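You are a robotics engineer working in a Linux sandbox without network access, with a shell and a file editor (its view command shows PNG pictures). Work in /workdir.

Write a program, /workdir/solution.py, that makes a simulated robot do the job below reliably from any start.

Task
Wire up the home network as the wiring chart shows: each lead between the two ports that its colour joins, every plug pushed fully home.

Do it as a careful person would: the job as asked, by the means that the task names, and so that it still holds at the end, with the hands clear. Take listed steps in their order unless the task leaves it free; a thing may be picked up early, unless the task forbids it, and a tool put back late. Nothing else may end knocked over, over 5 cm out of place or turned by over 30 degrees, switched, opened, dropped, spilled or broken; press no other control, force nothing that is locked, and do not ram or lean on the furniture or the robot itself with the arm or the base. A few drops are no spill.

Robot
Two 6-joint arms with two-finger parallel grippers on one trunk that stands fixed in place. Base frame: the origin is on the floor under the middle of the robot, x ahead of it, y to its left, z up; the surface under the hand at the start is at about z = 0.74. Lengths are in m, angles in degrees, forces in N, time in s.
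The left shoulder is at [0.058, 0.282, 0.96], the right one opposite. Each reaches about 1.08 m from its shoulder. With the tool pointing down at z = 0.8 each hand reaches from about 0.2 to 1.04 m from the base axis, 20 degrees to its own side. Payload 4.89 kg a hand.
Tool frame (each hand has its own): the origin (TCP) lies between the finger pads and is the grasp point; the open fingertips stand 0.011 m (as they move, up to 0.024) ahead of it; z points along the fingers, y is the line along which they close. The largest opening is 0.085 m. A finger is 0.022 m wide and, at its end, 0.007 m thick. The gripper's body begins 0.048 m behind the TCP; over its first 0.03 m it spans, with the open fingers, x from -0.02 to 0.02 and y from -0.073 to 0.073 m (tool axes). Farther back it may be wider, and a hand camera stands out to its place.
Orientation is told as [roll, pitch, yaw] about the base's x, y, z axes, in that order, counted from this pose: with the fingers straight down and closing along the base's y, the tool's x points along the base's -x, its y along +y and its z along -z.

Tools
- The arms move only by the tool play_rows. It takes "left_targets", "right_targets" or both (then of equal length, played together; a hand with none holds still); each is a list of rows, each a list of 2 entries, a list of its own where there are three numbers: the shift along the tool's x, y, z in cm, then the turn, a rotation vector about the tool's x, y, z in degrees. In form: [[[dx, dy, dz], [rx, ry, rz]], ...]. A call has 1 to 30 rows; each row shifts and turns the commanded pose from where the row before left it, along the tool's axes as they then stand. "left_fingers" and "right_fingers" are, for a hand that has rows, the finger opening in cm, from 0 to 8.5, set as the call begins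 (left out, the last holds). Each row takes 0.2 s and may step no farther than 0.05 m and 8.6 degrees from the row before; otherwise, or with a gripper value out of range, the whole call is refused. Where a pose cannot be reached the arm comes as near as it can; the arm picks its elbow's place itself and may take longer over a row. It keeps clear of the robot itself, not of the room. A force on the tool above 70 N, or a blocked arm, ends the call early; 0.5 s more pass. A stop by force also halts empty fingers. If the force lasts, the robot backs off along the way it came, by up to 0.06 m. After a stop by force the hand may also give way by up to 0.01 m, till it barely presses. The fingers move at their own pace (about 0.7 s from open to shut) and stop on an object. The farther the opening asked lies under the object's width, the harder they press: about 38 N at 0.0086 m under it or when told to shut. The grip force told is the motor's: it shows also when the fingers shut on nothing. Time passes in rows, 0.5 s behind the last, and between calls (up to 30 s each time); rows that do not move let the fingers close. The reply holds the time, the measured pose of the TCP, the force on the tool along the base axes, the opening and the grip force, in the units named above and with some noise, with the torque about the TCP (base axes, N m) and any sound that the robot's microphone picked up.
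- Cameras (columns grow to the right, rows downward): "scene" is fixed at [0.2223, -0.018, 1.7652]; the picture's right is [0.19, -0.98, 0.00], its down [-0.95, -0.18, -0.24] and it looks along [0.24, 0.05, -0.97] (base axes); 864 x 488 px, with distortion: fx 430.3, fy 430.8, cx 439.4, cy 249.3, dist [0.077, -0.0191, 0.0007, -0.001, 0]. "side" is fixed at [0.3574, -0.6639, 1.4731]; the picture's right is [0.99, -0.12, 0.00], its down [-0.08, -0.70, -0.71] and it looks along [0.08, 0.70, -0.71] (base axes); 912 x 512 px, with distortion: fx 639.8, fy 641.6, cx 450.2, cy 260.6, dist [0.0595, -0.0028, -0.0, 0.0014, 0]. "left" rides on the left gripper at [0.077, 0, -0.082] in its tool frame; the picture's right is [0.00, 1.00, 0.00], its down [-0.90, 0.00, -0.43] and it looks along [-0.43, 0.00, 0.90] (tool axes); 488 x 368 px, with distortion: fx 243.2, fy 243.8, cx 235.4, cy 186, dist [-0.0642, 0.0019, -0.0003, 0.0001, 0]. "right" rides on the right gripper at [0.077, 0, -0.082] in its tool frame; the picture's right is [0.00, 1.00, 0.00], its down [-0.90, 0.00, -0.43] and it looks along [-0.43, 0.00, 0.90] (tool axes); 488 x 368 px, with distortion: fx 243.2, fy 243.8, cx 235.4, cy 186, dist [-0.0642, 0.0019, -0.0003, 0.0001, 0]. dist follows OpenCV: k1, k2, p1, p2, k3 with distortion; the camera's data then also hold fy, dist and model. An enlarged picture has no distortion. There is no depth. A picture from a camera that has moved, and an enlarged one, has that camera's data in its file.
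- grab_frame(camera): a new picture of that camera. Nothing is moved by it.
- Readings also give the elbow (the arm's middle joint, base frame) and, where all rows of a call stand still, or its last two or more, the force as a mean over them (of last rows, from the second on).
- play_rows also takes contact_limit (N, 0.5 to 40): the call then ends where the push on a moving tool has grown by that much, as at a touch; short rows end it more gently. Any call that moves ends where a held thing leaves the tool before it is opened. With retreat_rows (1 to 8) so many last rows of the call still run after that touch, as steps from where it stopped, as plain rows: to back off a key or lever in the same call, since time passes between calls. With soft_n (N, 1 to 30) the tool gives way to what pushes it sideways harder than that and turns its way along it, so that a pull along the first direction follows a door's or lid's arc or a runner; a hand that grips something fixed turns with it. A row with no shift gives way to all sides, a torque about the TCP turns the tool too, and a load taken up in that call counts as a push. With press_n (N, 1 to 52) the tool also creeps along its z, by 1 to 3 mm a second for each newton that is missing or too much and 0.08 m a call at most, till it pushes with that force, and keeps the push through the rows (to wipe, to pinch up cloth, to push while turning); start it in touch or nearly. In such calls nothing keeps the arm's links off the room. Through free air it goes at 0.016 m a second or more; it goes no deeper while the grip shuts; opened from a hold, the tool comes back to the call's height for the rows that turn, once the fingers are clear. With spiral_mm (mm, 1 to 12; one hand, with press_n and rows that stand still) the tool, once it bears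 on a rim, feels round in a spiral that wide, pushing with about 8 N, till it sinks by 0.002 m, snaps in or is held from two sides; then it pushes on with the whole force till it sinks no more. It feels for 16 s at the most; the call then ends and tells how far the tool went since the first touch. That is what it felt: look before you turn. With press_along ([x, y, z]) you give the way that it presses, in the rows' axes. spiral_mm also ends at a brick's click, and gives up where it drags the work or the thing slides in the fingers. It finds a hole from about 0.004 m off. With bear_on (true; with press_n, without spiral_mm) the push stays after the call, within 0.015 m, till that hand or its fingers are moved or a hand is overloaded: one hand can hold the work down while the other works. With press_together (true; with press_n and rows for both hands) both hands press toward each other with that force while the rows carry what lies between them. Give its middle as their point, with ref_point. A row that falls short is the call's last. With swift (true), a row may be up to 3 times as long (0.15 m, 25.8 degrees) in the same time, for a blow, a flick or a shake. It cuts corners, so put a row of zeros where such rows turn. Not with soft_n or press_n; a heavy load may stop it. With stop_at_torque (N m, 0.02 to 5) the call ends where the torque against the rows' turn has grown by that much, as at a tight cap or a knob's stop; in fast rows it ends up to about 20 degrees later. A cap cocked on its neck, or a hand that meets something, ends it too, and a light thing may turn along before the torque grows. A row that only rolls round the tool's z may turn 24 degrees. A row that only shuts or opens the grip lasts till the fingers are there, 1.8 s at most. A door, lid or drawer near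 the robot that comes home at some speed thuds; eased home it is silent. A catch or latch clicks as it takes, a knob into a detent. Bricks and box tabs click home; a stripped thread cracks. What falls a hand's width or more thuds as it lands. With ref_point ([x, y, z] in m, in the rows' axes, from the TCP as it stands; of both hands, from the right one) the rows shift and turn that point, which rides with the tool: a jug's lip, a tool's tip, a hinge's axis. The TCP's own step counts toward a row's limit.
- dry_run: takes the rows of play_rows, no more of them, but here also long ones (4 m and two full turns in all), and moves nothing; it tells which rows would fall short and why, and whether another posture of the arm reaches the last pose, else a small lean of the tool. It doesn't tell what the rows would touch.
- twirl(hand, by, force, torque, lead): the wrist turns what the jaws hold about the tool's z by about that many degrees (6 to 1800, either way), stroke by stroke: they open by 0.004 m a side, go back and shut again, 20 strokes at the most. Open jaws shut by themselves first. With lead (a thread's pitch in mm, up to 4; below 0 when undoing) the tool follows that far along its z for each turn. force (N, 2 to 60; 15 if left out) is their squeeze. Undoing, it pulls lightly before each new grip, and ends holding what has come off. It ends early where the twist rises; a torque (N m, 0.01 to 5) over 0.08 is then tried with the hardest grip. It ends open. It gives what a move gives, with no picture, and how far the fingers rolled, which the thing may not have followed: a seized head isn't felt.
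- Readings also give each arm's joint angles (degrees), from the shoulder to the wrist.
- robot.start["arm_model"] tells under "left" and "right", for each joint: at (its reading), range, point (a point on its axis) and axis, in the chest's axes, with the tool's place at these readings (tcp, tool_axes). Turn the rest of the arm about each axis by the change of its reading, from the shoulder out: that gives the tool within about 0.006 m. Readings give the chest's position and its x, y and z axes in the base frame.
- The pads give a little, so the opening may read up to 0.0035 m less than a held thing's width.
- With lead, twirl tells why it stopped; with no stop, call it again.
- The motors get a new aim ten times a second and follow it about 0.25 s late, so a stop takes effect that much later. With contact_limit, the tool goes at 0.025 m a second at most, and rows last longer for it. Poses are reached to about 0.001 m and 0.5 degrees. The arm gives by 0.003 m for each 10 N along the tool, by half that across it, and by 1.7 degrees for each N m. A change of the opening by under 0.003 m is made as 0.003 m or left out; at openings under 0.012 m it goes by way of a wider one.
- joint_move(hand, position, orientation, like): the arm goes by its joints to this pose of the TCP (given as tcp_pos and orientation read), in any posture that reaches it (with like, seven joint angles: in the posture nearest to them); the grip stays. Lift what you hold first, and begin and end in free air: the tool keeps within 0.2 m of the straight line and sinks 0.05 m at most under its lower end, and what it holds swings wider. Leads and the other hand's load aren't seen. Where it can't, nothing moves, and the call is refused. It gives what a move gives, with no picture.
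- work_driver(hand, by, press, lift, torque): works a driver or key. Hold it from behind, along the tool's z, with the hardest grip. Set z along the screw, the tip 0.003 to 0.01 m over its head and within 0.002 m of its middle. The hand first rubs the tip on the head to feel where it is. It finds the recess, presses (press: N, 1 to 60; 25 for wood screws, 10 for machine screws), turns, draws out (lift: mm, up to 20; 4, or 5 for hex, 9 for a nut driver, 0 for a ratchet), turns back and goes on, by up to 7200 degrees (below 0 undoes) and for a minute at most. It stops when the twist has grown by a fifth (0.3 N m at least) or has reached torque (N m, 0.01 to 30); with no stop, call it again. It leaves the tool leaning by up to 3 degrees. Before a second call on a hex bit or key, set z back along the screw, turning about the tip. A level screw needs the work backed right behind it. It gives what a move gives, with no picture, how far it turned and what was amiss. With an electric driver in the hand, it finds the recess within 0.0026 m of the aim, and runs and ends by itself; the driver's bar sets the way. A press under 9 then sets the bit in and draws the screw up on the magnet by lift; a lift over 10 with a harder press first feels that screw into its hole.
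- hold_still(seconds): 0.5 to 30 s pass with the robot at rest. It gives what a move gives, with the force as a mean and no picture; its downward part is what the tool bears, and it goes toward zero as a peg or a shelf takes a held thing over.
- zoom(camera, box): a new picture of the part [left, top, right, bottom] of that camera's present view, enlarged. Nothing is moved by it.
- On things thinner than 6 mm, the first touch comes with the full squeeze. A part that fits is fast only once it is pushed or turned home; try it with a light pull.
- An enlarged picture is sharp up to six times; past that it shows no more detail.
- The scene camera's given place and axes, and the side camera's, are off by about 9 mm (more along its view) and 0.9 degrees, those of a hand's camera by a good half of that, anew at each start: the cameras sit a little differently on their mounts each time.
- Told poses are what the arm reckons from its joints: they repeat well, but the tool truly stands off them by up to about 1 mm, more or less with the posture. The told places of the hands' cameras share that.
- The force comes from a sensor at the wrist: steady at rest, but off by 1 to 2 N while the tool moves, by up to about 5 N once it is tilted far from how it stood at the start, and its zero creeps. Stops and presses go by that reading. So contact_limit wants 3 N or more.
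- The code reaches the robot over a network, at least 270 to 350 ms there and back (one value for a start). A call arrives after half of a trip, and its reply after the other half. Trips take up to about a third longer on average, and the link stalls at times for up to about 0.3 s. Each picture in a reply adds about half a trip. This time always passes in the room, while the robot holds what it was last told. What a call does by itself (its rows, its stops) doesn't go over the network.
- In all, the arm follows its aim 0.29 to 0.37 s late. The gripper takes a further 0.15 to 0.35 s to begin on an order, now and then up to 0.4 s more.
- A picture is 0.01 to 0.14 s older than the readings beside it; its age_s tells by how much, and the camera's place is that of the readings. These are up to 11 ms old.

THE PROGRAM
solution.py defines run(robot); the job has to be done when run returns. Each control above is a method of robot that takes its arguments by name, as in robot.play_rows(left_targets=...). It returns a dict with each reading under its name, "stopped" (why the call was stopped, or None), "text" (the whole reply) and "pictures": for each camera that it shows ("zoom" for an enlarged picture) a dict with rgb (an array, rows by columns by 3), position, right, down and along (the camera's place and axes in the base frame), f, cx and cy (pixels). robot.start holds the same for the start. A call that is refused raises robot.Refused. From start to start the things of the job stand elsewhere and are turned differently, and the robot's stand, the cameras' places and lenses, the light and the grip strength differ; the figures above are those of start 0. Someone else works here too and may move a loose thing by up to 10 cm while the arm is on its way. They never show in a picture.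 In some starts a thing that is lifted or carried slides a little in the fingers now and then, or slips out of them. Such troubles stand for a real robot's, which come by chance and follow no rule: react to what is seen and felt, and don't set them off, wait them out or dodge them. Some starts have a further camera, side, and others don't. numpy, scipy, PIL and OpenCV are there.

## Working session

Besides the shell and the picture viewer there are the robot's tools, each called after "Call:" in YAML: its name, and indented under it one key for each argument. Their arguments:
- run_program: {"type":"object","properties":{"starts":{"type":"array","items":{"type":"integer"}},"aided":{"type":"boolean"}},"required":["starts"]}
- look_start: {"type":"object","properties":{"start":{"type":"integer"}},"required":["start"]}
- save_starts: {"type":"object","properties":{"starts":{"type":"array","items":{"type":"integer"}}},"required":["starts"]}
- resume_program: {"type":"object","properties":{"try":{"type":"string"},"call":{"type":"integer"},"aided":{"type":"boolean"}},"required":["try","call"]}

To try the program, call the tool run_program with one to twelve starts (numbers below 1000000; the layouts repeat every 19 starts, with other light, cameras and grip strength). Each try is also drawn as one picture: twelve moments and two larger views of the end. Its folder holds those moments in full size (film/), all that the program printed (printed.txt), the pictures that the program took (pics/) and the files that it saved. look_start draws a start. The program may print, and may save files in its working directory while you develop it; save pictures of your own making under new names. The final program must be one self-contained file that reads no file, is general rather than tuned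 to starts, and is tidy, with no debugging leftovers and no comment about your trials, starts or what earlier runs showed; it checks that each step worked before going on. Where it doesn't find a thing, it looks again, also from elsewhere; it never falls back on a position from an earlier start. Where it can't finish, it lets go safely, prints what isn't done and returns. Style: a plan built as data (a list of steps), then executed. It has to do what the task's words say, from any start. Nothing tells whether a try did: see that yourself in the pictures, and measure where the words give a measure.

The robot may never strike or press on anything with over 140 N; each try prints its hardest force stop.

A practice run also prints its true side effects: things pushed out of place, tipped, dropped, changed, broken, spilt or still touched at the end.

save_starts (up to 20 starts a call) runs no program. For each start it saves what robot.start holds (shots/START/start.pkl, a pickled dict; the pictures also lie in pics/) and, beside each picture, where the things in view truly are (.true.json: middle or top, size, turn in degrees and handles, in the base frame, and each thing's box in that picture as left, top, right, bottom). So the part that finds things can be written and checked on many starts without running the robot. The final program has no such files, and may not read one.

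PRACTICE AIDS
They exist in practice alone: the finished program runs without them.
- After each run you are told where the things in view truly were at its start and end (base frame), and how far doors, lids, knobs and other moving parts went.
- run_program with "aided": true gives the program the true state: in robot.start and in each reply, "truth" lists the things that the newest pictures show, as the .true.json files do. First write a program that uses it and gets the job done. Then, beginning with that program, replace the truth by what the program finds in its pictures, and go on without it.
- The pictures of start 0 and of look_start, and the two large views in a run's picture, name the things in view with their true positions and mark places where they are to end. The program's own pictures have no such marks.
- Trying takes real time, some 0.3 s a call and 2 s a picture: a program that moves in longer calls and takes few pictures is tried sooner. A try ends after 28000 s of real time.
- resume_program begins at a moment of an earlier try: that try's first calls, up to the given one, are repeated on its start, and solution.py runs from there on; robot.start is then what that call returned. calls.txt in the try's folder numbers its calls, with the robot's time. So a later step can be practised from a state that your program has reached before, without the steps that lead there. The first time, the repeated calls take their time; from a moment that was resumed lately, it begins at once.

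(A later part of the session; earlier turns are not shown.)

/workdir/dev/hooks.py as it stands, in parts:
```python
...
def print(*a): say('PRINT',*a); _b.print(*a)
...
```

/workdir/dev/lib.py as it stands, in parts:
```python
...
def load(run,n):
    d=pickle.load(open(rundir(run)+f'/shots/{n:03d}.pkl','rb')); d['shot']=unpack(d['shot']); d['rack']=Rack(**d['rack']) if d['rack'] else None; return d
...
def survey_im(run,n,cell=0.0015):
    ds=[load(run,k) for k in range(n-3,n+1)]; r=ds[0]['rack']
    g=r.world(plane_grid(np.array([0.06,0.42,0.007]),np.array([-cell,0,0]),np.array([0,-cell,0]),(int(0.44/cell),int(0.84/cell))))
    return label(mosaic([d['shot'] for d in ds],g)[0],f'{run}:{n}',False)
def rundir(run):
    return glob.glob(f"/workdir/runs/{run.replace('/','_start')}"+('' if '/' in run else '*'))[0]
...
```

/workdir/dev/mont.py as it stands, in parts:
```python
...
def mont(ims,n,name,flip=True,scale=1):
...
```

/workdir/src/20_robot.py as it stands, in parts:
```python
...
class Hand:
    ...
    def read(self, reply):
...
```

```bash
cd /workdir; cat src/50_hand.py
```

```text
# ---------------------------------------------------------------- handling one plug

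CELL = 0.001
FINGER_REACH = 0.024
GRIP_BACK = 0.0145
GRIP_HEIGHT = 0.0188
THINNEST_PLUG = 0.007
TRAVEL_HEIGHT = 0.125
RACK_HEIGHT = 0.082
RACK_HALF_LENGTH = 0.315


@dataclass
class Grip:
    """Where a held plug's front end lies from the TCP (x ahead, z up), and how it is pitched."""
    plug: Plug
    offset: np.ndarray
    pitch: float

    def plug_in(self, hand):
        return replace(self.plug, pos=hand.pos + turned(hand.angles) @ self.offset,
                       angles=hand.angles + [self.plug.angles[0], self.pitch, 0.0])

    def tool_pose(self, front, yaw):
        """The tool pose in which the plug lies level with its front end at that point."""
        angles = np.array([0.0, -self.pitch, yaw])
        return front - turned(angles) @ self.offset, angles


def over(hand, pos, height=TRAVEL_HEIGHT):
    return np.array([pos[0], pos[1], hand.rack.origin[2] + height])


def gripper_points(pos, angles, opening):
    """Points on the sides of the gripper and under its camera."""
    heights = np.arange(-FINGER_REACH, 0.0701, 0.004)
    wide = np.interp(heights, [-FINGER_REACH, -0.005, 0.027, 0.07], [opening / 2 + 0.007, opening / 2 + 0.017, opening / 2 + 0.033, 0.066])
    deep = np.interp(heights, [-FINGER_REACH, 0.027, 0.046, 0.047], [0.011, 0.015, 0.015, 0.02])
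    points = [np.c_[x * deep, y * wide, heights] for x in (-1, 1) for y in np.linspace(-1, 1, 9)]
    points.append(np.array([[x, y, 0.062] for x in (-0.1, -0.055) for y in (-0.025, 0.025)]))
    return pos + np.concatenate(points) @ turned(angles).T


def off_table(hand, pos, angles, opening, gap):
    """The TCP's place, raised if need be so that the gripper keeps a gap to the table."""
    return pos + max(0.0, hand.rack.origin[2] + gap - gripper_points(pos, angles, opening)[:, 2].min()) * UP


def has_room(rack, seated, pos, angles, opening):
    """Whether the gripper can come down to this pose past the devices and the plugs in them."""
    x, y, z = rack.local(gripper_points(pos, angles, opening)).T
    hits = (x > -0.002) & (np.abs(y) < RACK_HALF_LENGTH) & (z < RACK_HEIGHT)
    for name in seated:
        half = np.where(x > -0.04, 0.011, 0.005)
        hits |= (x > -0.06) & (np.abs(y - PORTS[name][0]) < half) & (z < PORT_HEIGHT + half)
    return not hits.any()


def grasp_pose(hand, plug):
    """The tool pose for gripping a plug, leaning back for one that points up, and the opening to come down with."""
    yaw = hand.yaw_for(plug.middle, plug.angles[2])
    angles = np.array([0.0, max(plug.angles[1], -25.0) if plug.angles[1] < -4.5 else 0.0, yaw])
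    opening = plug.section[0] + 0.012 + 0.0005 * abs(wrapped(yaw - plug.angles[2]))
    pos = plug.world([-GRIP_BACK, 0.0, 0.0]) + turned(angles) @ [0.0, 0.0, GRIP_HEIGHT]
    return off_table(hand, pos, angles, opening, 0.0008), angles, opening


@dataclass
class View:
    """A level rectangle seen from above: its points, their colours, which were seen, and which leads they are like."""
    grid: np.ndarray
    rgb: np.ndarray
    seen: np.ndarray
    like: dict


def top_view(shots, white, middle, yaw, extent):
    ahead, left = heading(yaw), heading(yaw + 90.0)
    shape = tuple(round(side / CELL) for side in extent)
    grid = plane_grid(middle + extent[0] / 2 * ahead + extent[1] / 2 * left, -CELL * ahead, -CELL * left, shape)
    rgb, seen = mosaic(shots, grid)
    if not seen.any():
        raise Setback("the camera did not get the place in view")
    rgb[~seen] = np.median(rgb[seen], axis=0)
    return View(grid, rgb, seen, likeness(rgb, white, CELL))


def strands_near(shot, white, plug):
    """The points (x, y in the plug's frame) at which cable other than its own end lies round a plug."""
    view = top_view([shot], white, plug.middle - 0.002 * UP, plug.angles[2], (0.13, 0.09))
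    x, y, _ = np.moveaxis((view.grid - plug.pos) @ turned([0.0, 0.0, plug.angles[2]]), -1, 0)
    body = (x < 0.006) & (np.abs(y) < np.where(x > -BODY_LENGTH - 0.004, plug.section[0] / 2 + 0.0025, 0.0055))
    tip = (x > -0.002) & (x < TIPS[plug.kind][0] + 0.007) & (np.abs(y) < TIPS[plug.kind][1] / 2 + 0.003)
    found = np.zeros(x.shape, bool)
    for colour, values in view.like.items():
        own = (body & (colour == plug.colour)) | (tip & (colour in ("black", "white")))
        mask = cv2.morphologyEx((view.seen & ~own & (values > 0.6)).astype(np.uint8), cv2.MORPH_OPEN, np.ones((2, 2)))
        _, labels, stats, _ = cv2.connectedComponentsWithStats(mask)
        found |= (mask > 0) & (np.hypot(stats[:, 2], stats[:, 3]) > 22)[labels]
    return np.c_[x[found], y[found]]


def fit_guess(hand, guess, shots):
    """The best fit of either kind of a lead's plugs round a guess, lying flat or on its side, low or propped up."""
    fits = []
    for height in (0.009, 0.026):
        sight = guess.middle - shots[-1].origin
        pos = guess.pos + sight * (hand.rack.origin[2] + height - guess.middle[2]) / sight[2]
        for roll in (0.0, 90.0):
            for kind in kinds_of(guess.colour):
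                if not roll or kind != "barrel" and max(fit.score for fit in fits) < 0.85:
                    start = Plug(guess.colour, kind, pos, np.array([roll, 0.0, guess.angles[2]]))
                    fit = fit_plug(start, shots, hand.white, [0.004, 0.003, 0.004, 12.0, 12.0, 6.0])
                    fits.append(replace(fit, score=fit.score - 0.0005 * roll))
        if max(fit.score for fit in fits) > 0.6:
            break
    return max(fits, key=lambda fit: fit.score)


def examine(hand, plug):
    """Look at a plug from nearby, from two sides, and give its exact kind and pose."""
    pos, (_, _, yaw), opening = grasp_pose(hand, plug)
    aside = heading(yaw + 90.0)
    if aside @ heading(hand.rack.yaw) * (hand.rack.local(pos)[0] + 0.15) > 0.0:
        aside = -aside
    shots = []
    for spot in (over(hand, pos + 0.06 * aside, TRAVEL_HEIGHT + 0.02), over(hand, pos)):
        hand.travel(spot, [0.0, 0.0, yaw], fingers=opening, settle=1)
        shots.append(hand.look(plug.middle, 2.8))
    view = top_view(shots[1:], hand.white, plug.middle, yaw, (0.13, 0.13))
    near = view.seen & (np.linalg.norm(view.grid - plug.middle, axis=-1) < 0.02)
    best = replace(plug, score=0.0)
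    for guess in match_plugs(plug.colour, view.like[plug.colour], view.grid, yaw, near)[:2] + [plug]:
        if best.score < 0.6:
            best = max(best, fit_guess(hand, guess, shots), key=lambda fit: fit.score)
    if best.score < 0.42 or any(np.linalg.norm(best.pos - hand.rack.port(name)) < 0.005 for name in CHART[plug.colour]):
        raise Setback("no loose plug where one seemed to lie")
    if abs(best.angles[1]) < 4.5 and best.middle[2] < over(hand, best.pos, best.section[1] / 2 + 0.0035)[2]:
        flat = replace(best, pos=over(hand, best.pos, best.section[1] / 2), angles=best.angles * [1.0, 0.0, 1.0])
        best = fit_plug(flat, shots[1:], hand.white, [0.002, 0.002, 0.00005, 3.0, 0.1, 2.0])
    return replace(best, strands=strands_near(shots[1], hand.white, best))


def lower(hand, pos, angles):
    """Come down to a pose, the last part slowly; tell whether nothing was in the way."""
    done = (hand.go(pos + 0.006 * UP, angles, step=0.005, contact_limit=4.0)
            and hand.go(pos, angles, step=0.0015, contact_limit=4.0))
    if not done:
        hand.shift(0.0005 * UP)
    return done


def rise(hand, fingers=None):
    if fingers is not None:
        hand.grip(fingers)
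    if hand.aim[2] < over(hand, hand.aim)[2]:
        hand.go(over(hand, hand.aim), step=0.015)


def way_down(hand, plug, seated):
    """Where along a plug the fingers come down clear of other cable, and how far open.

    From behind or ahead of the plug they then spread and push the cable off it.
    """
    pos, angles, opening = grasp_pose(hand, plug)
    x, y = plug.strands.T
    ways = []
    for along, spread, penalty in ((-GRIP_BACK, opening, 0), (-BODY_LENGTH - 0.016, 0.013, 12), (TIPS[plug.kind][0] + 0.014, 0.0, 20)):
        spot = pos + (along + GRIP_BACK) * heading(plug.angles[2])
        trodden = (np.abs(x - along) < 0.012) & (np.abs(y) < spread / 2 + 0.007)
        wedged = (np.abs(y) < 0.004) & (x > min(along, -BODY_LENGTH)) & (x < max(along, 0.0)) & (np.abs(x + BODY_LENGTH / 2) > BODY_LENGTH / 2)
        if penalty == 0 or has_room(hand.rack, seated, spot, angles, opening):
            ways.append((trodden.sum() + 2 * wedged.sum() + penalty, spot, spread))
    return min(ways, key=lambda way: way[0])[1:]


def pick(hand, plug, seated):
    """Grip a plug by the sides of its body, and draw it from under any cable on its tip."""
    pos, angles, opening = grasp_pose(hand, plug)
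    spot, spread = way_down(hand, plug, seated)
    hand.go(over(hand, spot), angles, fingers=spread)
    lower(hand, spot, angles)
    if hand.pos[2] > pos[2] + 0.0055:
        raise Setback("the fingers came down on something")
    if spread < opening:
        hand.grip(opening)
        hand.go(np.r_[pos[:2], hand.aim[2]], step=0.004, contact_limit=6.0)
    seen = fit_plug(plug, [hand.look(plug.middle, 2.8)], hand.white, [0.006, 0.002, 0.0007, 4.0, 3.0, 5.0])
    if seen.score < 0.4:
        raise Setback("the plug has moved")
    pos = grasp_pose(hand, replace(seen, angles=np.r_[plug.angles[:2], seen.angles[2]]))[0]
    if np.linalg.norm(pos[:2] - hand.pos[:2]) > 0.002 and has_room(hand.rack, seated, pos, angles, opening):
        hand.go(np.r_[pos[:2], hand.aim[2]], step=0.003, contact_limit=6.0)
    width = hand.grip(0.0)
    if width < THINNEST_PLUG:
        raise Setback("the fingers shut on nothing")
    offset = turned(hand.angles).T @ (seen.pos - hand.pos) * [1.0, 0.0, 1.0]
    lies = [replace(seen, kind=kind, angles=np.array([roll, 0.0, 0.0])) for kind in kinds_of(plug.colour) for roll in (0.0, 90.0)]
    grip = Grip(min(lies, key=lambda lie: abs(lie.section[0] - width)), offset, seen.angles[1] - hand.angles[1])
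    x, y = plug.strands.T
    back = hand.aim - 0.022 * heading(angles[2]) + 0.002 * UP
    if np.any((x > -BODY_LENGTH / 2) & (x < TIPS[plug.kind][0]) & (np.abs(y) < 0.012)) and has_room(hand.rack, seated, back, angles, width):
        hand.go(back, step=0.004, contact_limit=4.0)
    return grip


def carry(hand, pos, angles):
    """Lift the held plug and take it over a pose, stopping if its lead catches."""
    for spot, turn in ((over(hand, hand.aim), hand.aim_angles), (over(hand, pos), angles)):
        arrived = hand.travel(spot, turn, step=0.02, contact_limit=6.0)
        if hand.width < THINNEST_PLUG:
            raise Setback("the plug slipped out")
        if not arrived:
            raise Setback("the lead is caught")


def drag_out(hand, plug, seated, distance):
    """Lay the shut fingertips on a plug, and draw it till it is that far from the devices."""
    rack = hand.rack
    x, y, z = rack.local(plug.middle)
    pos = rack.world([min(x + 0.003, -0.0175), y, z + plug.section[1] / 2 + FINGER_REACH])
    angles = np.array([0.0, 0.0, rack.yaw])
    if not has_room(rack, seated, pos, angles, 0.0):
        raise Setback("the plug lies under another one")
    hand.go(over(hand, pos), angles, fingers=0.0)
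    if hand.go(pos + 0.008 * UP, step=0.005, contact_limit=4.0):
        hand.go(over(hand, pos, plug.section[1] + FINGER_REACH - 0.004), step=0.001, contact_limit=3.0)
    if not hand.stopped or hand.pos[2] > pos[2] + 0.008:
        raise Setback("the fingertips did not meet the plug")
    way = -heading(rack.yaw) * (distance + x + 0.022)
    if x > -0.013:
        way = -0.018 * heading(rack.yaw) - 0.035 * heading(plug.angles[2])
    hand.shift(-0.0013 * UP)
    hand.shift(way, step=0.004, contact_limit=12.0)
    rise(hand)


def put_down(hand, grip, front, roll):
    """Lay the held plug on the table, its front end at that point, rolled by so much."""
    angles = np.array([roll, -np.clip(grip.pitch, -10.0, 25.0), hand.rack.yaw])
    pos = over(hand, front, grip.plug.section[1] / 2 + 0.001) - turned(angles) @ grip.offset
    pos = off_table(hand, pos, angles, hand.width + 0.012, 0.002)
    carry(hand, pos, angles)
    lower(hand, pos, angles)
    rise(hand, hand.width + 0.012)


def measure_grip(hand, grip):
    """Look at the held plug; give the grip as it is now, or None, and the picture."""
    known = grip.plug_in(hand)
    shot = hand.look(known.world([-0.005, 0.0, 0.0]), 2.5)
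    for leeway in ([0.003, 0.0007, 0.0008, 1.0, 3.0, 1.0], [0.006, 0.0007, 0.003, 1.0, 12.0, 1.0]):
        seen = fit_plug(known, [shot], hand.white, leeway)
        if seen.score > 0.3:
            return Grip(grip.plug, turned(hand.angles).T @ (seen.pos - hand.pos), seen.angles[1] - hand.angles[1]), shot
    return None, shot


def snapped_in(hand):
    return "snap" in hand.heard or "click" in hand.heard


def push_home(hand, grip, port):
    """Push the held plug into a port till it goes no farther; tell whether it snapped in."""
    inward, tip = heading(hand.rack.yaw), TIPS[grip.plug.kind][0]
    idle, snapped, push = hand.force @ inward, False, 0.0
    gap = (port - grip.plug_in(hand).pos) @ inward
    for _ in range(14):
        before, stroke = gap, 0.002 if push > 35.0 else 0.004
        hand.shift(stroke * inward, step=0.001)
        push, gap = idle - hand.force @ inward, (port - grip.plug_in(hand).pos) @ inward
        snapped = snapped or snapped_in(hand)
        stalled = before - gap < 0.15 * stroke
        if hand.stopped or push > 56.0 or gap < -0.006 or (stalled and (push > 22.0 if snapped else push > 10.0 and gap > tip - 0.003)):
            break
    hand.go(hand.pos, hand.aim_angles)
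    return snapped


def feel_for_port(hand):
    """Feel round with the held plug's tip on the device till it finds the hole; tell whether it snapped in."""
    hand.play([STILL] * 2, press_n=12.0, spiral_mm=5.0, press_along=(hand.axes.T @ heading(hand.rack.yaw)).tolist())
    hand.rest()
    return snapped_in(hand)


def insert(hand, grip, name):
    """Bring the held plug before a port, line it up by sight and push it home; tell whether that worked."""
    rack = hand.rack
    port, inward, tip = rack.port(name), heading(rack.yaw), TIPS[grip.plug.kind][0]
    carry(hand, *grip.tool_pose(port - (tip + 0.013) * inward, rack.yaw))
    for up in (0.0005, 0.002, -0.002):
        if not hand.go(*grip.tool_pose(port - (tip + 0.013) * inward, rack.yaw), step=0.005, settle=1, contact_limit=5.0):
            return False
        grip, shot = measure_grip(hand, grip)
        if grip is None or not -8.0 < grip.pitch < 28.0 or grip.offset[0] < 0.011:
            return False
        aim = locate_port(shot, rack, name, port)
        if aim is None:
            aim, grip = port, replace(grip, offset=grip.offset * [1.0, 0.0, 1.0])
        aim = aim + up * UP
        if not hand.go(*grip.tool_pose(aim - (tip + 0.006) * inward, rack.yaw), step=0.004, contact_limit=5.0):
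            continue
        for gap in (0.003, 0.001):
            hand.trim(*grip.tool_pose(aim - (tip + gap) * inward, rack.yaw), 0.002 * inward)
        home = push_home(hand, grip, port)
        if not home and (port - grip.plug_in(hand).pos) @ inward > tip - 0.003:
            home = feel_for_port(hand) | push_home(hand, grip, port)
        if hand.width < THINNEST_PLUG:
            raise Setback("the plug slipped out")
        seen = None if home else measure_grip(hand, grip)[0]
        if home or (seen is not None and (port - seen.plug_in(hand).pos) @ inward < 0.002):
            rise(hand, hand.width + 0.012)
            return True
        grip = seen or grip
    return False


def press_again(hand, plug, name):
    """Grip a plug that stands in its port, and push it home."""
    pos, angles = plug.world([-GRIP_BACK - 0.002, 0.0, GRIP_HEIGHT]), np.array([0.0, 0.0, hand.rack.yaw])
    hand.go(over(hand, pos), angles, fingers=plug.section[0] + 0.01)
    if lower(hand, pos, angles) and hand.grip(0.0) > THINNEST_PLUG:
        push_home(hand, Grip(plug, turned(hand.angles).T @ (plug.pos - hand.pos), 0.0), hand.rack.port(name))
    rise(hand, plug.section[0] + 0.012)


def plug_in_port(hand, colour, name):
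    """Look at a port from above, from up to three places; give the plug that is in it, or None."""
    rack = hand.rack
    home = Plug(colour, PORTS[name][1], rack.port(name) - 0.001 * heading(rack.yaw), np.array([0.0, 0.0, rack.yaw]))
    for aside in (0.0, 0.04, -0.04):
        hand.travel(over(hand, home.world([-0.015, hand.sign * aside, 0.0]), TRAVEL_HEIGHT + 0.02), home.angles, fingers=0.03, settle=1)
        fit = fit_plug(home, [hand.look(home.middle, 4.0)], hand.white, [0.004, 0.001, 0.0002, 1.0, 1.5, 2.0])
        if fit.score > 0.45:
            return fit
    return None
```

```bash
cd /workdir; cat src/60_job.py; cat dev/hooks.py; cat dev/lib.py dev/show.py dev/t_table.py dev/brief.py dev/log.sh dev/build.sh dev/ed.py
```

```text
# ---------------------------------------------------------------- the job

CALIBRATION_VIEWS = ((30.0, 0.0, 0.27), (55.0, -30.0, 0.26), (55.0, 0.0, 0.24), (55.0, 30.0, 0.26))
TRIES = 8
ROOM = 0.072


class Job:
    """What is known of the workplace, and the steps that a plan can name."""

    def __init__(self, robot):
        self.hands = {side: Hand(robot, side) for side in ("left", "right")}
        self.hand = None
        self.seated, self.pushed_at = set(), set()
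        self.view = self.table = None
        self.attempt, self.ruled_out, self.pushes = 0, [], 0

    def use(self, hand):
        """Let one hand work, with the other one out of its way."""
        if self.hand not in (None, hand):
            self.park(self.hand)
        self.hand = hand
        return hand

    def park(self, hand):
        if hand.rack is not None:
            rise(hand)
            hand.travel(hand.rack.world([-0.17, hand.sign * 0.2, 0.36]), [0.0, 0.0, 0.0])
        hand.travel(np.array([0.38, hand.sign * 0.64, 1.22]), [0.0, 0.0, hand.sign * 20.0])

    def find_devices(self):
        for ahead, height in ((0.48, 1.25), (0.42, 1.3), (0.55, 1.25)):
            shots = []
            for hand in self.hands.values():
                hand.go(np.array([ahead, hand.sign * 0.2, height]), [0.0, 5.0, 0.0], settle=2)
                shots.append(hand.look(np.array([ahead + 0.14, hand.sign * 0.1, 0.8]), 1.3))
            rack = find_rack(shots)
            if rack is not None:
                for hand in self.hands.values():
                    self.park(hand)
                    hand.rack = rack
                return
        raise Setback("the devices were not found")

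    def calibrate_camera(self, side):
        hand = self.use(self.hands[side])
        rack, shots, places = hand.rack, [], [0.19, -0.03]
        hand.travel(rack.world([-0.15, hand.sign * 0.2, 0.3]), [0.0, 0.0, rack.yaw])
        for tilt, yaw, distance in CALIBRATION_VIEWS:
            for place in places:
                target = rack.world([0.0, hand.sign * place, PORT_HEIGHT])
                hand.go(*view_pose(target, distance, tilt, rack.yaw + hand.sign * yaw), settle=2)
                shots.append(hand.look(target, 1.7).remounted(-hand.mount))
            places.reverse()
        hand.go(rack.world([-0.17, hand.sign * 0.1, 0.3]), [0.0, 0.0, rack.yaw], settle=1)
        mount, rack, agreeing = calibrate(shots, rack)
        if agreeing < 20:
            raise Setback("too few ports were seen")
        hand.mount, hand.rack = mount, rack
        table = rack.world([-0.17, 0.0, 0.0])
        hand.white = np.median(hand.look(table, 1.5).rgb.reshape(-1, 3), axis=0)
        hand.white /= hand.white.mean()

    def survey(self):
        """Look over the table before the devices, from another place at each new attempt."""
        hand, rack, aside = self.hand, self.hand.rack, (0.0, 0.12, -0.06)[self.attempt % 3]
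        rise(hand)
        hand.travel(rack.world([-0.19, hand.sign * (0.04 + aside), 0.47]), [0.0, 2.0, rack.yaw], fingers=0.03, settle=2)
        shots = [hand.look(rack.world([x, y, 0.0]), 2.5) for x in (-0.09, -0.28) for y in (0.2, -0.2)]
        self.view = top_view(shots, hand.white, rack.world([-0.18, 0.0, 0.007]), rack.yaw, (0.44, 0.92))
        x, y, _ = np.moveaxis(rack.local(self.view.grid), -1, 0)
        beside = np.abs(y) > RACK_HALF_LENGTH
        self.table = table_top(self.view.rgb, self.view.seen, ~beside & (x > -0.03), hand.white, CELL) & (beside | (x < -0.003))
        eye = rack.local(shots[0].origin)
        scale = (eye[2] - PORT_HEIGHT) / (eye[2] - 0.007)
        for colour, like in self.view.like.items():
            for name in self.seated.intersection(CHART[colour]):
                like[(eye[0] + scale * (x - eye[0]) > -0.04) & (np.abs(eye[1] + scale * (y - eye[1]) - PORTS[name][0]) < 0.013)] = 0.0

    def loose_plugs(self, colour, least=0.55):
        """The plugs of a lead that the last survey shows on the table."""
        plugs = [plug for plug in match_plugs(colour, self.view.like[colour], self.view.grid, self.hand.rack.yaw, self.table)
                 if all(np.linalg.norm(plug.middle - spot) > 0.015 for spot in self.ruled_out)]
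        return [plug for plug in plugs if plug.score > max(least, plugs[0].score - 0.4)][:len(self.open_ports(colour))]

    def open_ports(self, colour):
        return [name for name in CHART[colour] if name not in self.seated]

    def clearance(self, plug):
        return -self.hand.rack.local(plug.middle)[0]

    def reach(self, hand, plug=None, name=None):
        """The least slack that a hand has at a plug and at a port."""
        poses = []
        if plug is not None:
            poses.append(grasp_pose(hand, plug)[:2])
        if name is not None:
            poses.append((hand.rack.port(name) + GRIP_HEIGHT * UP, [0.0, 0.0, hand.rack.yaw]))
        return min(hand.slack(spot, angles) for pos, angles in poses for spot in (pos, over(hand, pos)))

    def choose_plug(self, colour, name):
        """The loose plug for a port: one of its kind, the nearest to it and to the devices."""
        self.survey()
        plugs = self.loose_plugs(colour) or self.loose_plugs(colour, 0.0)
        if not plugs:
            self.ruled_out = []
            raise Setback("no loose plug was seen")
        return min(plugs, key=lambda plug: (plug.kind != PORTS[name][1],
                                            np.linalg.norm(plug.pos - self.hand.rack.port(name)) + 2.0 * self.clearance(plug)))

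    def hand_for(self, plug=None, name=None):
        """Take the hand that best reaches a plug and a port, or else the plug; the working one if it does well."""
        def merit(hand):
            both = self.reach(hand, plug, name)
            return both > 0.04 and hand is self.hand, max(both, 0.01), self.reach(hand, plug) if plug else both
        return self.use(max(self.hands.values(), key=merit))

    def approach(self, plug, name=None):
        """Bring a hand over a plug of the survey and examine it; the next survey skips a place that has none."""
        self.ruled_out.append(plug.middle)
        plug = examine(self.hand_for(plug, name), plug)
        self.ruled_out = []
        return plug

    def clear_spot(self, plug, name):
        """A bare place on the table near a port, where the working hand can lay a plug and a hand can take it on."""
        hand, rack, view = self.hand, self.hand.rack, self.view
        bare = cv2.distanceTransform((self.table & (np.maximum.reduce(list(view.like.values())) < 0.6)).astype(np.uint8), cv2.DIST_L2, 3)
        best = (-np.inf, None)
        for middle, room in zip(view.grid[::10, ::10].reshape(-1, 3), CELL * bare[::10, ::10].ravel()):
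            worth = 10.0 * min(room, 0.035) - np.linalg.norm(middle - rack.port(name))
            if worth > best[0] and room > 0.0 and rack.local(middle)[0] < -0.095:
                laid = replace(plug, pos=middle + 0.01 * heading(rack.yaw), angles=np.array([0.0, 0.0, rack.yaw]))
                if min(self.reach(hand, laid), max(self.reach(other, laid, name) for other in self.hands.values())) > 0.02:
                    best = (worth, laid.pos)
        if best[1] is None:
            raise Setback("there is no place to lay the plug")
        return best[1]

    def draw_out(self, colour):
        """Draw a lead's plugs away from the devices, the outer one first, to make room for the gripper."""
        for _ in range(7):
            self.survey()
            plugs = sorted(self.loose_plugs(colour), key=self.clearance)
            if not plugs or self.clearance(plugs[0]) > ROOM - 0.004:
                return
            inner, outer = plugs[0], plugs[-1]
            in_the_way = outer is not inner and self.clearance(outer) < ROOM + 0.027 and abs(outer.middle[1] - inner.middle[1]) < 0.05
            plug = self.approach(outer if in_the_way else inner)
            drag_out(self.hand, plug, self.seated, ROOM + 0.033 * in_the_way)

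    def plug_in(self, colour, name):
        """Fetch a loose plug and push it into its port; or first draw it out, or lay it down for a new grip."""
        plug = self.approach(self.choose_plug(colour, name), name)
        hand = self.hand
        if not has_room(hand.rack, self.seated, *grasp_pose(hand, plug)):
            drag_out(hand, plug, self.seated, max(ROOM, self.clearance(plug) + 0.015))
            return
        grip = pick(hand, plug, self.seated)
        name = min(self.open_ports(colour), key=lambda port: (PORTS[port][1] != grip.plug.kind, port != name))
        square = PORTS[name][1] == grip.plug.kind and abs(hand.width - BODIES[grip.plug.kind][1]) < 0.0009
        if square and self.reach(hand, name=name) > 0.005:
            self.pushed_at.add(name)
            self.pushes += 1
            if insert(hand, grip, name):
                self.seated.add(name)
                return
        roll = 55.0 * (-1.0) ** self.attempt if grip.plug.on_side else 0.0
        put_down(hand, grip, self.clear_spot(plug, name), roll)
        raise Setback("the plug was laid down for a new grip")

    def secure(self, colour, name):
        """Look whether a port has its plug, and push that again if it stands out."""
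        hand = self.hand_for(name=name)
        for _ in range(3):
            plug = plug_in_port(hand, colour, name)
            if plug is None:
                self.seated.discard(name)
                self.pushed_at.discard(name)
                return False
            if name in self.seated and hand.rack.local(plug.pos)[0] > -0.0009:
                return True
            self.seated.add(name)
            self.pushes += 1
            press_again(hand, plug, name)
        raise Setback("the plug does not go home")

    def connect(self, colour, name):
        """See to it that a port has its plug fully home."""
        for _ in range(5):
            if name in self.pushed_at and self.secure(colour, name):
                return
            self.plug_in(colour, name)
        raise Setback("the plug is not in yet")

    def let_go(self):
        """Set down what the working hand holds, and lift the hand clear."""
        hand = self.hand
        if hand is not None:
            if THINNEST_PLUG < hand.width < 0.024 and hand.squeeze > 5.0:
                hand.shift(-0.03 * heading(hand.rack.yaw), step=0.005, contact_limit=6.0)
                lower(hand, off_table(hand, over(hand, hand.aim, 0.0), hand.aim_angles, 0.03, 0.003), hand.aim_angles)
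            rise(hand, 0.03)

    def stand_clear(self):
        if self.hand is not None:
            self.park(self.hand)

    def wiring_plan(self):
        """The steps of the wiring: the leads nearest to the devices first, and of each the nearer port first."""
        plugs = {colour: sorted(self.loose_plugs(colour), key=self.clearance) for colour in CHART}
        order = sorted(CHART, key=lambda colour: self.clearance(plugs[colour][0]) if plugs[colour] else math.inf)
        plan = [("draw_out", colour) for colour in order[::-1] if plugs[colour] and self.clearance(plugs[colour][0]) < ROOM]
        for colour in order:
            start = plugs[colour][0].pos if plugs[colour] else self.hand.rack.origin
            names = sorted(CHART[colour], key=lambda name: (PORTS[name][1] == "barrel", np.linalg.norm(self.hand.rack.port(name) - start)))
            plan += [("connect", colour, name) for name in names]
        return plan

    def execute(self, plan):
        """Carry out each step, trying again after a setback; give the steps that were not done."""
        undone = []
        for step, *arguments in plan:
            self.ruled_out = []
            for self.attempt in range(TRIES):
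                try:
                    getattr(self, step)(*arguments)
                    break
                except Setback as setback:
                    print(f"{step} {', '.join(arguments)}: {setback}")
                    with suppress(Setback):
                        self.let_go()
            else:
                undone.append((step, *arguments))
        return undone


SETUP_PLAN = [("find_devices",), ("calibrate_camera", "right"), ("calibrate_camera", "left"), ("survey",)]
CHECK_PLAN = sorted((("connect", colour, name) for colour in CHART for name in CHART[colour]), key=lambda step: -PORTS[step[2]][0])


def run(robot):
    job = Job(robot)
    undone = CHECK_PLAN
    if not any(job.execute([step]) for step in SETUP_PLAN):
        job.execute(job.wiring_plan())
        for _ in range(3):
            pushes = job.pushes
            undone = job.execute(CHECK_PLAN)
            if job.pushes == pushes:
                break
    job.execute([("stand_clear",)])
    for _, colour, name in undone:
        print(f"Not done: the {colour} lead is not home in {name}.")
    if not undone:
        print("All five leads are wired as the chart shows.")

# ================= dev hooks
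import pickle as _pk, time as _time, os as _os, builtins as _b, traceback as _tb
np.set_printoptions(precision=4,suppress=True,linewidth=200)
_OUT=None; _S=dict(n=0,t=0.0,truth=[],depth=0,calls=0,t0=_time.time())
def say(*a):
    global _OUT
    if _OUT is None: _OUT=open('out.txt','w'); _os.makedirs('shots',exist_ok=True)
    _b.print(f"[{_S['t']:5.0f} c{_S['calls']} p{_S['n']}]"+' '*_S['depth'],*a,file=_OUT,flush=True)
def print(*a): say('PRINT',*a); _b.print(*a)
class _Spy:
    def __init__(s,r): s._r=r; s.start=r.start
    def __getattr__(s,k):
        f=getattr(s._r,k)
        if k=='Refused': return f
        def g(**kw):
            rep=f(**kw); _S['calls']+=1
            if rep.get('t') is not None: _S['t']=rep['t']
            if k=='zoom': _S['truth']=[d for d in rep.get('truth',[]) if 'plug' in d['name']]
            h=rep.get('heard'); _S['text']=' | '.join(l for l in rep.get('text','').split('\n') if ': ' not in l[:24])[:500]
            if h and str(h)!='snap': say('  heard',h)
            if rep.get('stopped') and 'as much as was asked' not in rep['stopped']: say('  STOP',rep['stopped'][:150])
            if 'out of reach' in rep.get('text',''): say('  REACH',[l for l in rep['text'].split('\n') if 'out of reach' in l][0][:200])
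            return rep
        return g
def _fmt(v):
    if isinstance(v,Plug): return f"<{v.colour} {v.kind} {(v.middle*1000).round(1)} {v.angles.round(1)} s{v.score:.2f}>"
    if isinstance(v,Grip): return f"<grip {(v.offset*1000).round(2)} p{v.pitch:.1f} roll{v.plug.angles[0]:.0f}>"
    if isinstance(v,Hand): return v.side
    if isinstance(v,(Job,Shot,set,Rack)): return ''
    if isinstance(v,(list,tuple)): return '('+' '.join(_fmt(x) for x in v)+')'
    if isinstance(v,float): return f"{v:.4f}"
    return str(v)
def _true(p):
    c=[d for d in _S['truth'] if d['name'].startswith(p.colour)]
    if not c: return 'no truth'
    ahead={'lan':0.0115,'barrel':0.0133,'usb':0.0135}[p.kind]
    m=p.world([-ahead,0,0]); d=min(c,key=lambda d:np.linalg.norm(np.array(d['centre'])-m))
    return f"err {((m-np.array(d['centre']))*1000).round(1)} yaw {wrapped(p.angles[2]-d['yaw']-90):.1f} tilt {d['tilt']}"
def _wrap(owner,name,extra=None):
    f=owner[name] if isinstance(owner,dict) else getattr(owner,name)
    def g(*a,**k):
        _S['depth']+=1
        try: r=f(*a,**k)
        except Setback as e:
            _S['depth']-=1; say(name,*[_fmt(x) for x in a],'SETBACK',e); raise
        _S['depth']-=1
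        say(name,*[_fmt(x) for x in a if not isinstance(x,(Plug,Grip))],'->',_fmt(r),extra(a,r) if extra else '')
        return r
    if isinstance(owner,dict): owner[name]=g
    else: setattr(owner,name,g)
_look=Hand.look
def _look2(self,target,zoom):
    s=_look(self,target,zoom); _S['n']+=1
    if _OUT is None: say('start')
    _pk.dump(dict(shot={**vars(s),'rgb':s.rgb.astype('u1')},truth=_S['truth'],pos=self.pos,angles=self.angles,width=self.width,white=self.white,side=self.side,
                  rack=vars(self.rack) if self.rack else None,target=target,by=_tb.extract_stack(limit=2)[0].name),open(f"shots/{_S['n']:03d}.pkl",'wb'))
    return s
Hand.look=_look2
_fit=fit_plug
def fit_plug(plug,shots,*a,**k):
    r=_fit(plug,shots,*a,**k)
    _pk.dump((_S['n'],vars(plug),vars(r)),open('fits.pkl','ab'))
    _S['fit']=(plug,r)
    return r
_play=Hand.play
def _play2(self,rows,fingers=None,**o):
    r=_play(self,rows,fingers,**o)
    if _S.get('trace'): say('    .',(self.pos*1000).round(1),self.angles.round(1),self.force.round(1),self.width)
    elif self.stopped: say('    stop at',(self.pos*1000).round(1),self.force.round(1),'w',self.width)
    return r
Hand.play=_play2
_push=push_home
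def push_home(hand,grip,port):
    rec=[((port-grip.plug_in(hand).pos)*1000,hand.force.copy())]; old=Hand.play
    def p(self,*a,**k):
        r=old(self,*a,**k); d=(port-grip.plug_in(self).pos)*1000; rec.append((d,self.force.copy())); return r
    Hand.play=p
    try: return _push(hand,grip,port)
    finally:
        Hand.play=old
        say('  push dy,dz',rec[0][0][1:].round(1),rec[-1][0][1:].round(1),'gap:force',' '.join(f"{d[0]:.1f}:{-f[0]:.0f}" for d,f in rec))
_way=way_down
def way_down(hand,plug,seated):
    r=_way(hand,plug,seated)
    if r[1]<0.02: say('  plough',r[1])
    return r
_G=globals()
_wrap(_G,'examine',lambda a,r:_true(r))
_wrap(_G,'pick',lambda a,r:f"w {a[0].width} z {(a[0].pos[2]-a[0].rack.origin[2])*1000:.1f} s{_S['fit'][1].score:.2f} "+_true(_S['fit'][1]))
_wrap(_G,'measure_grip',lambda a,r:f"s{_S['fit'][1].score:.2f} moved {((_S['fit'][1].pos-_S['fit'][0].pos)*1000).round(1)} {(_S['fit'][1].angles-_S['fit'][0].angles).round(1)} "+_true(_S['fit'][1]))
_wrap(_G,'feel_for_port',lambda a,r:f"{(a[0].pos*1000).round(1)} {a[0].force} "+_S['text'])
for _n in ('drag_out','put_down','insert','press_again'): _wrap(_G,_n)
_wrap(_G,'plug_in_port',lambda a,r:'' if r is None else f'gap {-1000*a[0].rack.local(r.pos)[0]:.1f}')
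_loc=locate_port
def locate_port(shot,rack,name,middle,*a,**k):
    r=_loc(shot,rack,name,middle,*a,**k)
    if _tb.extract_stack(limit=2)[0].name=='insert': say('  port',None if r is None else ((r-middle)*1000).round(1))
    if _tb.extract_stack(limit=2)[0].name=='insert' and name in MISAIM and name not in _S:
        _S[name]=1; r=(middle if r is None else r)+0.001*np.array(MISAIM[name])
    return r
MISAIM={}
_wrap(Job,'calibrate_camera',lambda a,r:f"{a[0].hand.rack.origin} {a[0].hand.rack.yaw:.2f} {a[0].hand.white}")
for _n in ('loose_plugs','wiring_plan'): _wrap(Job,_n)
_run=run
def run(robot):
    try: _run(_Spy(robot))
    except BaseException:
        say(_tb.format_exc()); raise
    finally: say('END real',round(_time.time()-_S['t0']))
import glob,pickle,json,time,sys,os
sys.path.insert(0,"/workdir")
for _f in sorted(glob.glob('/workdir/src/*.py')): exec(compile(open(_f).read(),_f,'exec'))
from dev.mont import mont
np.set_printoptions(precision=4,suppress=True,linewidth=170)
def unpack(d): return Shot(**{**d,'rgb':d['rgb'].astype('f4')})
def oldshot(p,mount):
    ax=Rotation.from_matrix(np.array([p['right'],p['down'],p['along']]).T).as_matrix()
    return Shot(p['rgb'].astype('f4'),np.array(p['position']),ax,p['f'],np.array([p['cx'],p['cy']])).remounted(mount)
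def draw(shot,plug,col=(0,255,0),im=None):
    im=shot.rgb.astype('u1').copy() if im is None else im
    for u,v in shot.project(plug.world(outline(plug,shot)[0])): cv2.circle(im,(int(round(u*8)),int(round(v*8))),6,col,-1,cv2.LINE_AA,3)
    t=solids(plug.kind)[2]
    cv2.polylines(im,[(cv2.convexHull(shot.project(plug.world(t)).astype('f4'))*8).astype(int)],True,(255,0,255),1,cv2.LINE_AA,3)
    return im
def load(run,n):
    d=pickle.load(open(rundir(run)+f'/shots/{n:03d}.pkl','rb')); d['shot']=unpack(d['shot']); d['rack']=Rack(**d['rack']) if d['rack'] else None; return d
def fits(run):
    out=[]; f=open(rundir(run)+'/fits.pkl','rb')
    while True:
        try: n,a,b=pickle.load(f); out.append((n,Plug(**a),Plug(**b)))
        except EOFError: return out
def label(im,t,flip=True):
    im=np.ascontiguousarray(im[::-1,::-1] if flip else im).astype('u1'); cv2.putText(im,str(t),(4,18),0,0.6,(0,255,255),2); return im
def survey_im(run,n,cell=0.0015):
    ds=[load(run,k) for k in range(n-3,n+1)]; r=ds[0]['rack']
    g=r.world(plane_grid(np.array([0.06,0.42,0.007]),np.array([-cell,0,0]),np.array([0,-cell,0]),(int(0.44/cell),int(0.84/cell))))
    return label(mosaic([d['shot'] for d in ds],g)[0],f'{run}:{n}',False)
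def rundir(run):
    return glob.glob(f"/workdir/runs/{run.replace('/','_start')}"+('' if '/' in run else '*'))[0]
def cases(runs,by):
    """(run,n,first guess,last fit) of every logged picture taken by that function"""
    for run in runs:
        F=fits(run); ns=sorted({n for n,_,_ in F})
        for n in ns:
            d=load(run,n)
            if d['by']==by:
                f=[(a,b) for k,a,b in F if k==n]
                yield run,n,d,f
def terr(p,truth):
    c=[d for d in truth if d['name'].startswith(p.colour)]
    if not c: return np.full(5,np.nan)
    ahead={'lan':0.0115,'barrel':0.0133,'usb':0.0135}[p.kind]
    m=p.world([-ahead,0,0]); d=min(c,key=lambda d:np.linalg.norm(np.array(d['centre'])-m))
    e=(m-np.array(d['centre']))@turned([0,0,p.angles[2]])*1000
    return np.r_[e,p.angles[1]-(90-d['tilt']),wrapped(p.angles[2]-d['yaw']-90)]
# usage: show.py run:n[,n..] ...   s<n> = survey ending at n ; overlays best fit
exec(open('/workdir/dev/lib.py').read())
ims=[]; cols=4; sc=0.8
for a in sys.argv[1:]:
    if a[0]=='c': cols=int(a[1:]); continue
    if a[0]=='x': sc=float(a[1:]); continue
    run,ns=a.split(':'); F=fits(run)
    for n in ns.split(','):
        if n[0]=='s': ims.append(survey_im(run,int(n[1:]))); continue
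        raw=n[0]=='r'; n=int(n.lstrip('r')); d=load(run,n); im=d['shot'].rgb
        f=[b for k,a_,b in F if k==n]
        if f and not raw: im=draw(d['shot'],max(f,key=lambda p:p.score))
        ims.append(label(im,f"{run}:{n} {d['by']}"))
mont(ims,cols,'/workdir/view/show.png',False,sc)
exec(open('/workdir/dev/lib.py').read())
import types
ims=[]
for a in sys.argv[1:]:
    run,n=a.split(':'); n=int(n)
    ds=[load(run,k) for k in range(n-3,n+1)]; it=iter(ds)
    j=Job.__new__(Job); j.attempt=0; j.ruled_out=[]; j.seated=set() if n<30 else {p for p in PORTS if p not in ('battery 12 V','drive LAN','battery USB')}
    j.hand=types.SimpleNamespace(rack=ds[0]['rack'],white=ds[0]['white'],sign=1,aim=np.array([0,0,2.]),travel=lambda *a,**k:1,look=lambda *a:next(it)['shot'])
    j.survey(); im=j.view.rgb.astype('u1'); m=j.table; im[~m]=im[~m]//2+np.array([100,0,100],'u1'); r=j.hand.rack
    for c in CHART:
        for p in j.loose_plugs(c,0):
            x,y,_=r.local(p.middle); u,v=int((0.46-y)*1000),int((0.04-x)*1000); cv2.circle(im,(u,v),20,(0,255,0),2); cv2.putText(im,f'{c[:3]}{p.score*100:.0f}',(u+20,v),0,0.7,(0,255,255),2)
    ims.append(label(im,a,False))
mont(ims,3,'/workdir/view/show.png',False,0.55)
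# one line per notable event
import sys,re,glob
for a in sys.argv[1:]:
  for d in sorted(glob.glob('/workdir/runs/'+a+'*')):
    print('==',d.split('/')[-1]); n=0; mx=0; sc=[]
    for l in open(d+'/out.txt'):
        l=re.sub(r' +',' ',l.rstrip()).replace('[ ','[')
        show=any(k in l for k in ('PRINT','STOP','REACH','plough','Traceback','Error','press_again','put_down','END','heard','-> None','-> False','drag_out')) and 'calibrate' not in l and 'SETBACK' not in l
        if 'port None' in l: show=True
        m=re.search(r'gap:force (.*)',l)
        if m: mx=max(mx,max(int(v.split(':')[1]) for v in m[1].split())); n+=1
        m=re.search(r'err \[(.*?)\]',l)
        if m and max(abs(float(v)) for v in m[1].split())>2.9: show=True
        m=re.search(r'> s(\d\.\d\d) moved',l)
        if m: sc.append(m[1][2:])
        m=re.search(r' s(\d\.\d\d)>',l)
        if m and float(m[1])<0.55 and 'loose' not in l: show=True
        m=re.search(r'gap (-?\d+\.\d)$',l)
        if m and float(m[1])>0.6: show=True
        if show: print(l[:170])
    print('pushes',n,'max',mx,'inhand',' '.join(sc))
#!/bin/bash
# compact view of a run's log
for d in "$@"; do echo "== $d"; grep -v -E 'loose_plugs|   port \[|calibrate_camera| start$' /workdir/runs/$d/out.txt | sed -E 's/  +/ /g; s/\[ /[/g; s/ c[0-9]+ p/ p/' | cut -c1-${W:-150}; done
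#!/bin/bash
cd /workdir; cat src/*.py "$@" > solution.py; python -m py_compile solution.py && echo built $(wc -l < solution.py)
class F:
    def __init__(s,p): s.p='/workdir/'+p; s.t=open(s.p).read()
    def cut(s,a,b,new):
        i=s.t.index(a); j=s.t.index(b,i) if b else len(s.t); s.t=s.t[:i]+new+s.t[j:]; return s
    def rep(s,a,b):
        assert a in s.t, a
        s.t=s.t.replace(a,b); return s
    def save(s): open(s.p,'w').write(s.t)
```

```bash
cd /workdir; ls runs shots; for r in 012/1 012/3 012/4 012/5 012/6 012/7; do grep -m1 wiring_plan runs/${r/\//_start}/out.txt | cut -c1-60; done; python dev/show.py 012/1:s24 012/3:s24 012/4:s24 012/5:s24 012/6:s24 012/7:s24 c3 x1.0; nproc; free -g
```

```text
runs:
002_start0
003_start0
004_start0
005_start2
005_start3
006_start0
007_start0
008_start2
008_start9
009_start2
010_start0
010_start11
010_start9
011_start0
011_start11
011_start15
012_start1
012_start3
012_start4
012_start5
012_start6
012_start7
013_start5

shots:
0
1
10
11
12
13
14
15
16
17
18
2
3
4
5
6
7
8
9
[   87 c51 p24] wiring_plan  -> ((draw_out yellow) (connect 
[   84 c51 p24] wiring_plan  -> ((draw_out yellow) (connect 
[   87 c51 p24] wiring_plan  -> ((draw_out yellow) (connect 
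[   85 c51 p24] wiring_plan  -> ((draw_out yellow) (connect 
[   87 c51 p24] wiring_plan  -> ((draw_out yellow) (connect 
[   88 c51 p24] wiring_plan  -> ((draw_out yellow) (connect 
2
               total        used        free      shared  buff/cache   available
Mem:               3           0           3           0           0           3
Swap:              0           0           0
```

View /workdir/view/show.png

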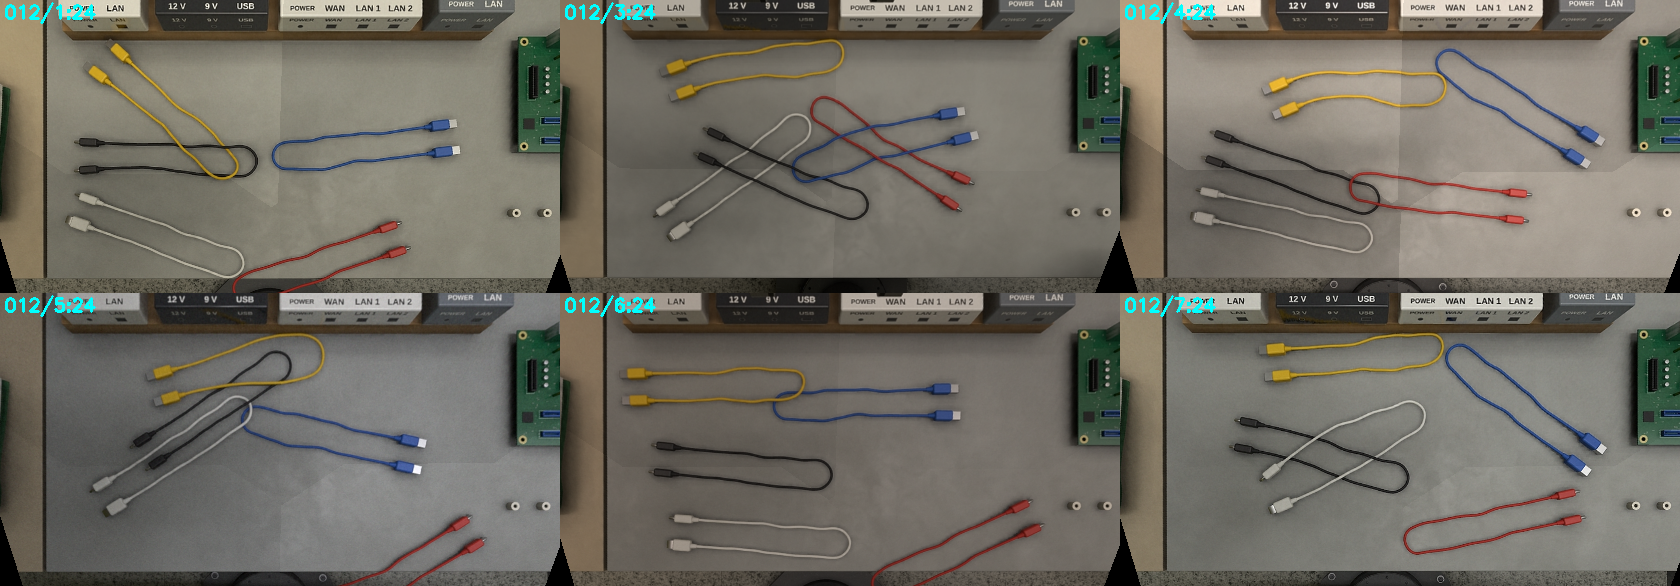

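```bash
cd /workdir; cat > dev/surv.py <<'E'
# usage: surv.py run [first [count [stride]]] : all surveys of a run
exec(open('/workdir/dev/lib.py').read())
run=sys.argv[1]; first=int(sys.argv[2]) if len(sys.argv)>2 else 0; count=int(sys.argv[3]) if len(sys.argv)>3 else 16; stride=int(sys.argv[4]) if len(sys.argv)>4 else 1
ns=[];k=0
for f in sorted(glob.glob(rundir(run)+'/shots/*.pkl')):
    n=int(f[-7:-4]); d=pickle.load(open(f,'rb'))
    k=k+1 if d['by'] in('<listcomp>','survey') and d['rack'] else 0
    if k and k%4==0 and n>=first: ns.append(n)
print(ns)
mont([survey_im(run,n) for n in ns[::stride][:count]],4,'/workdir/view/show.png',False,0.8)
E
python dev/surv.py 012/6 0 20
```

```text
[24, 28, 34, 38, 47, 56, 62, 68, 80, 89, 95, 101, 107, 113, 119, 125, 131, 137, 146, 155, 164, 173, 182, 192, 198, 204, 210, 216, 222, 228, 234]
```

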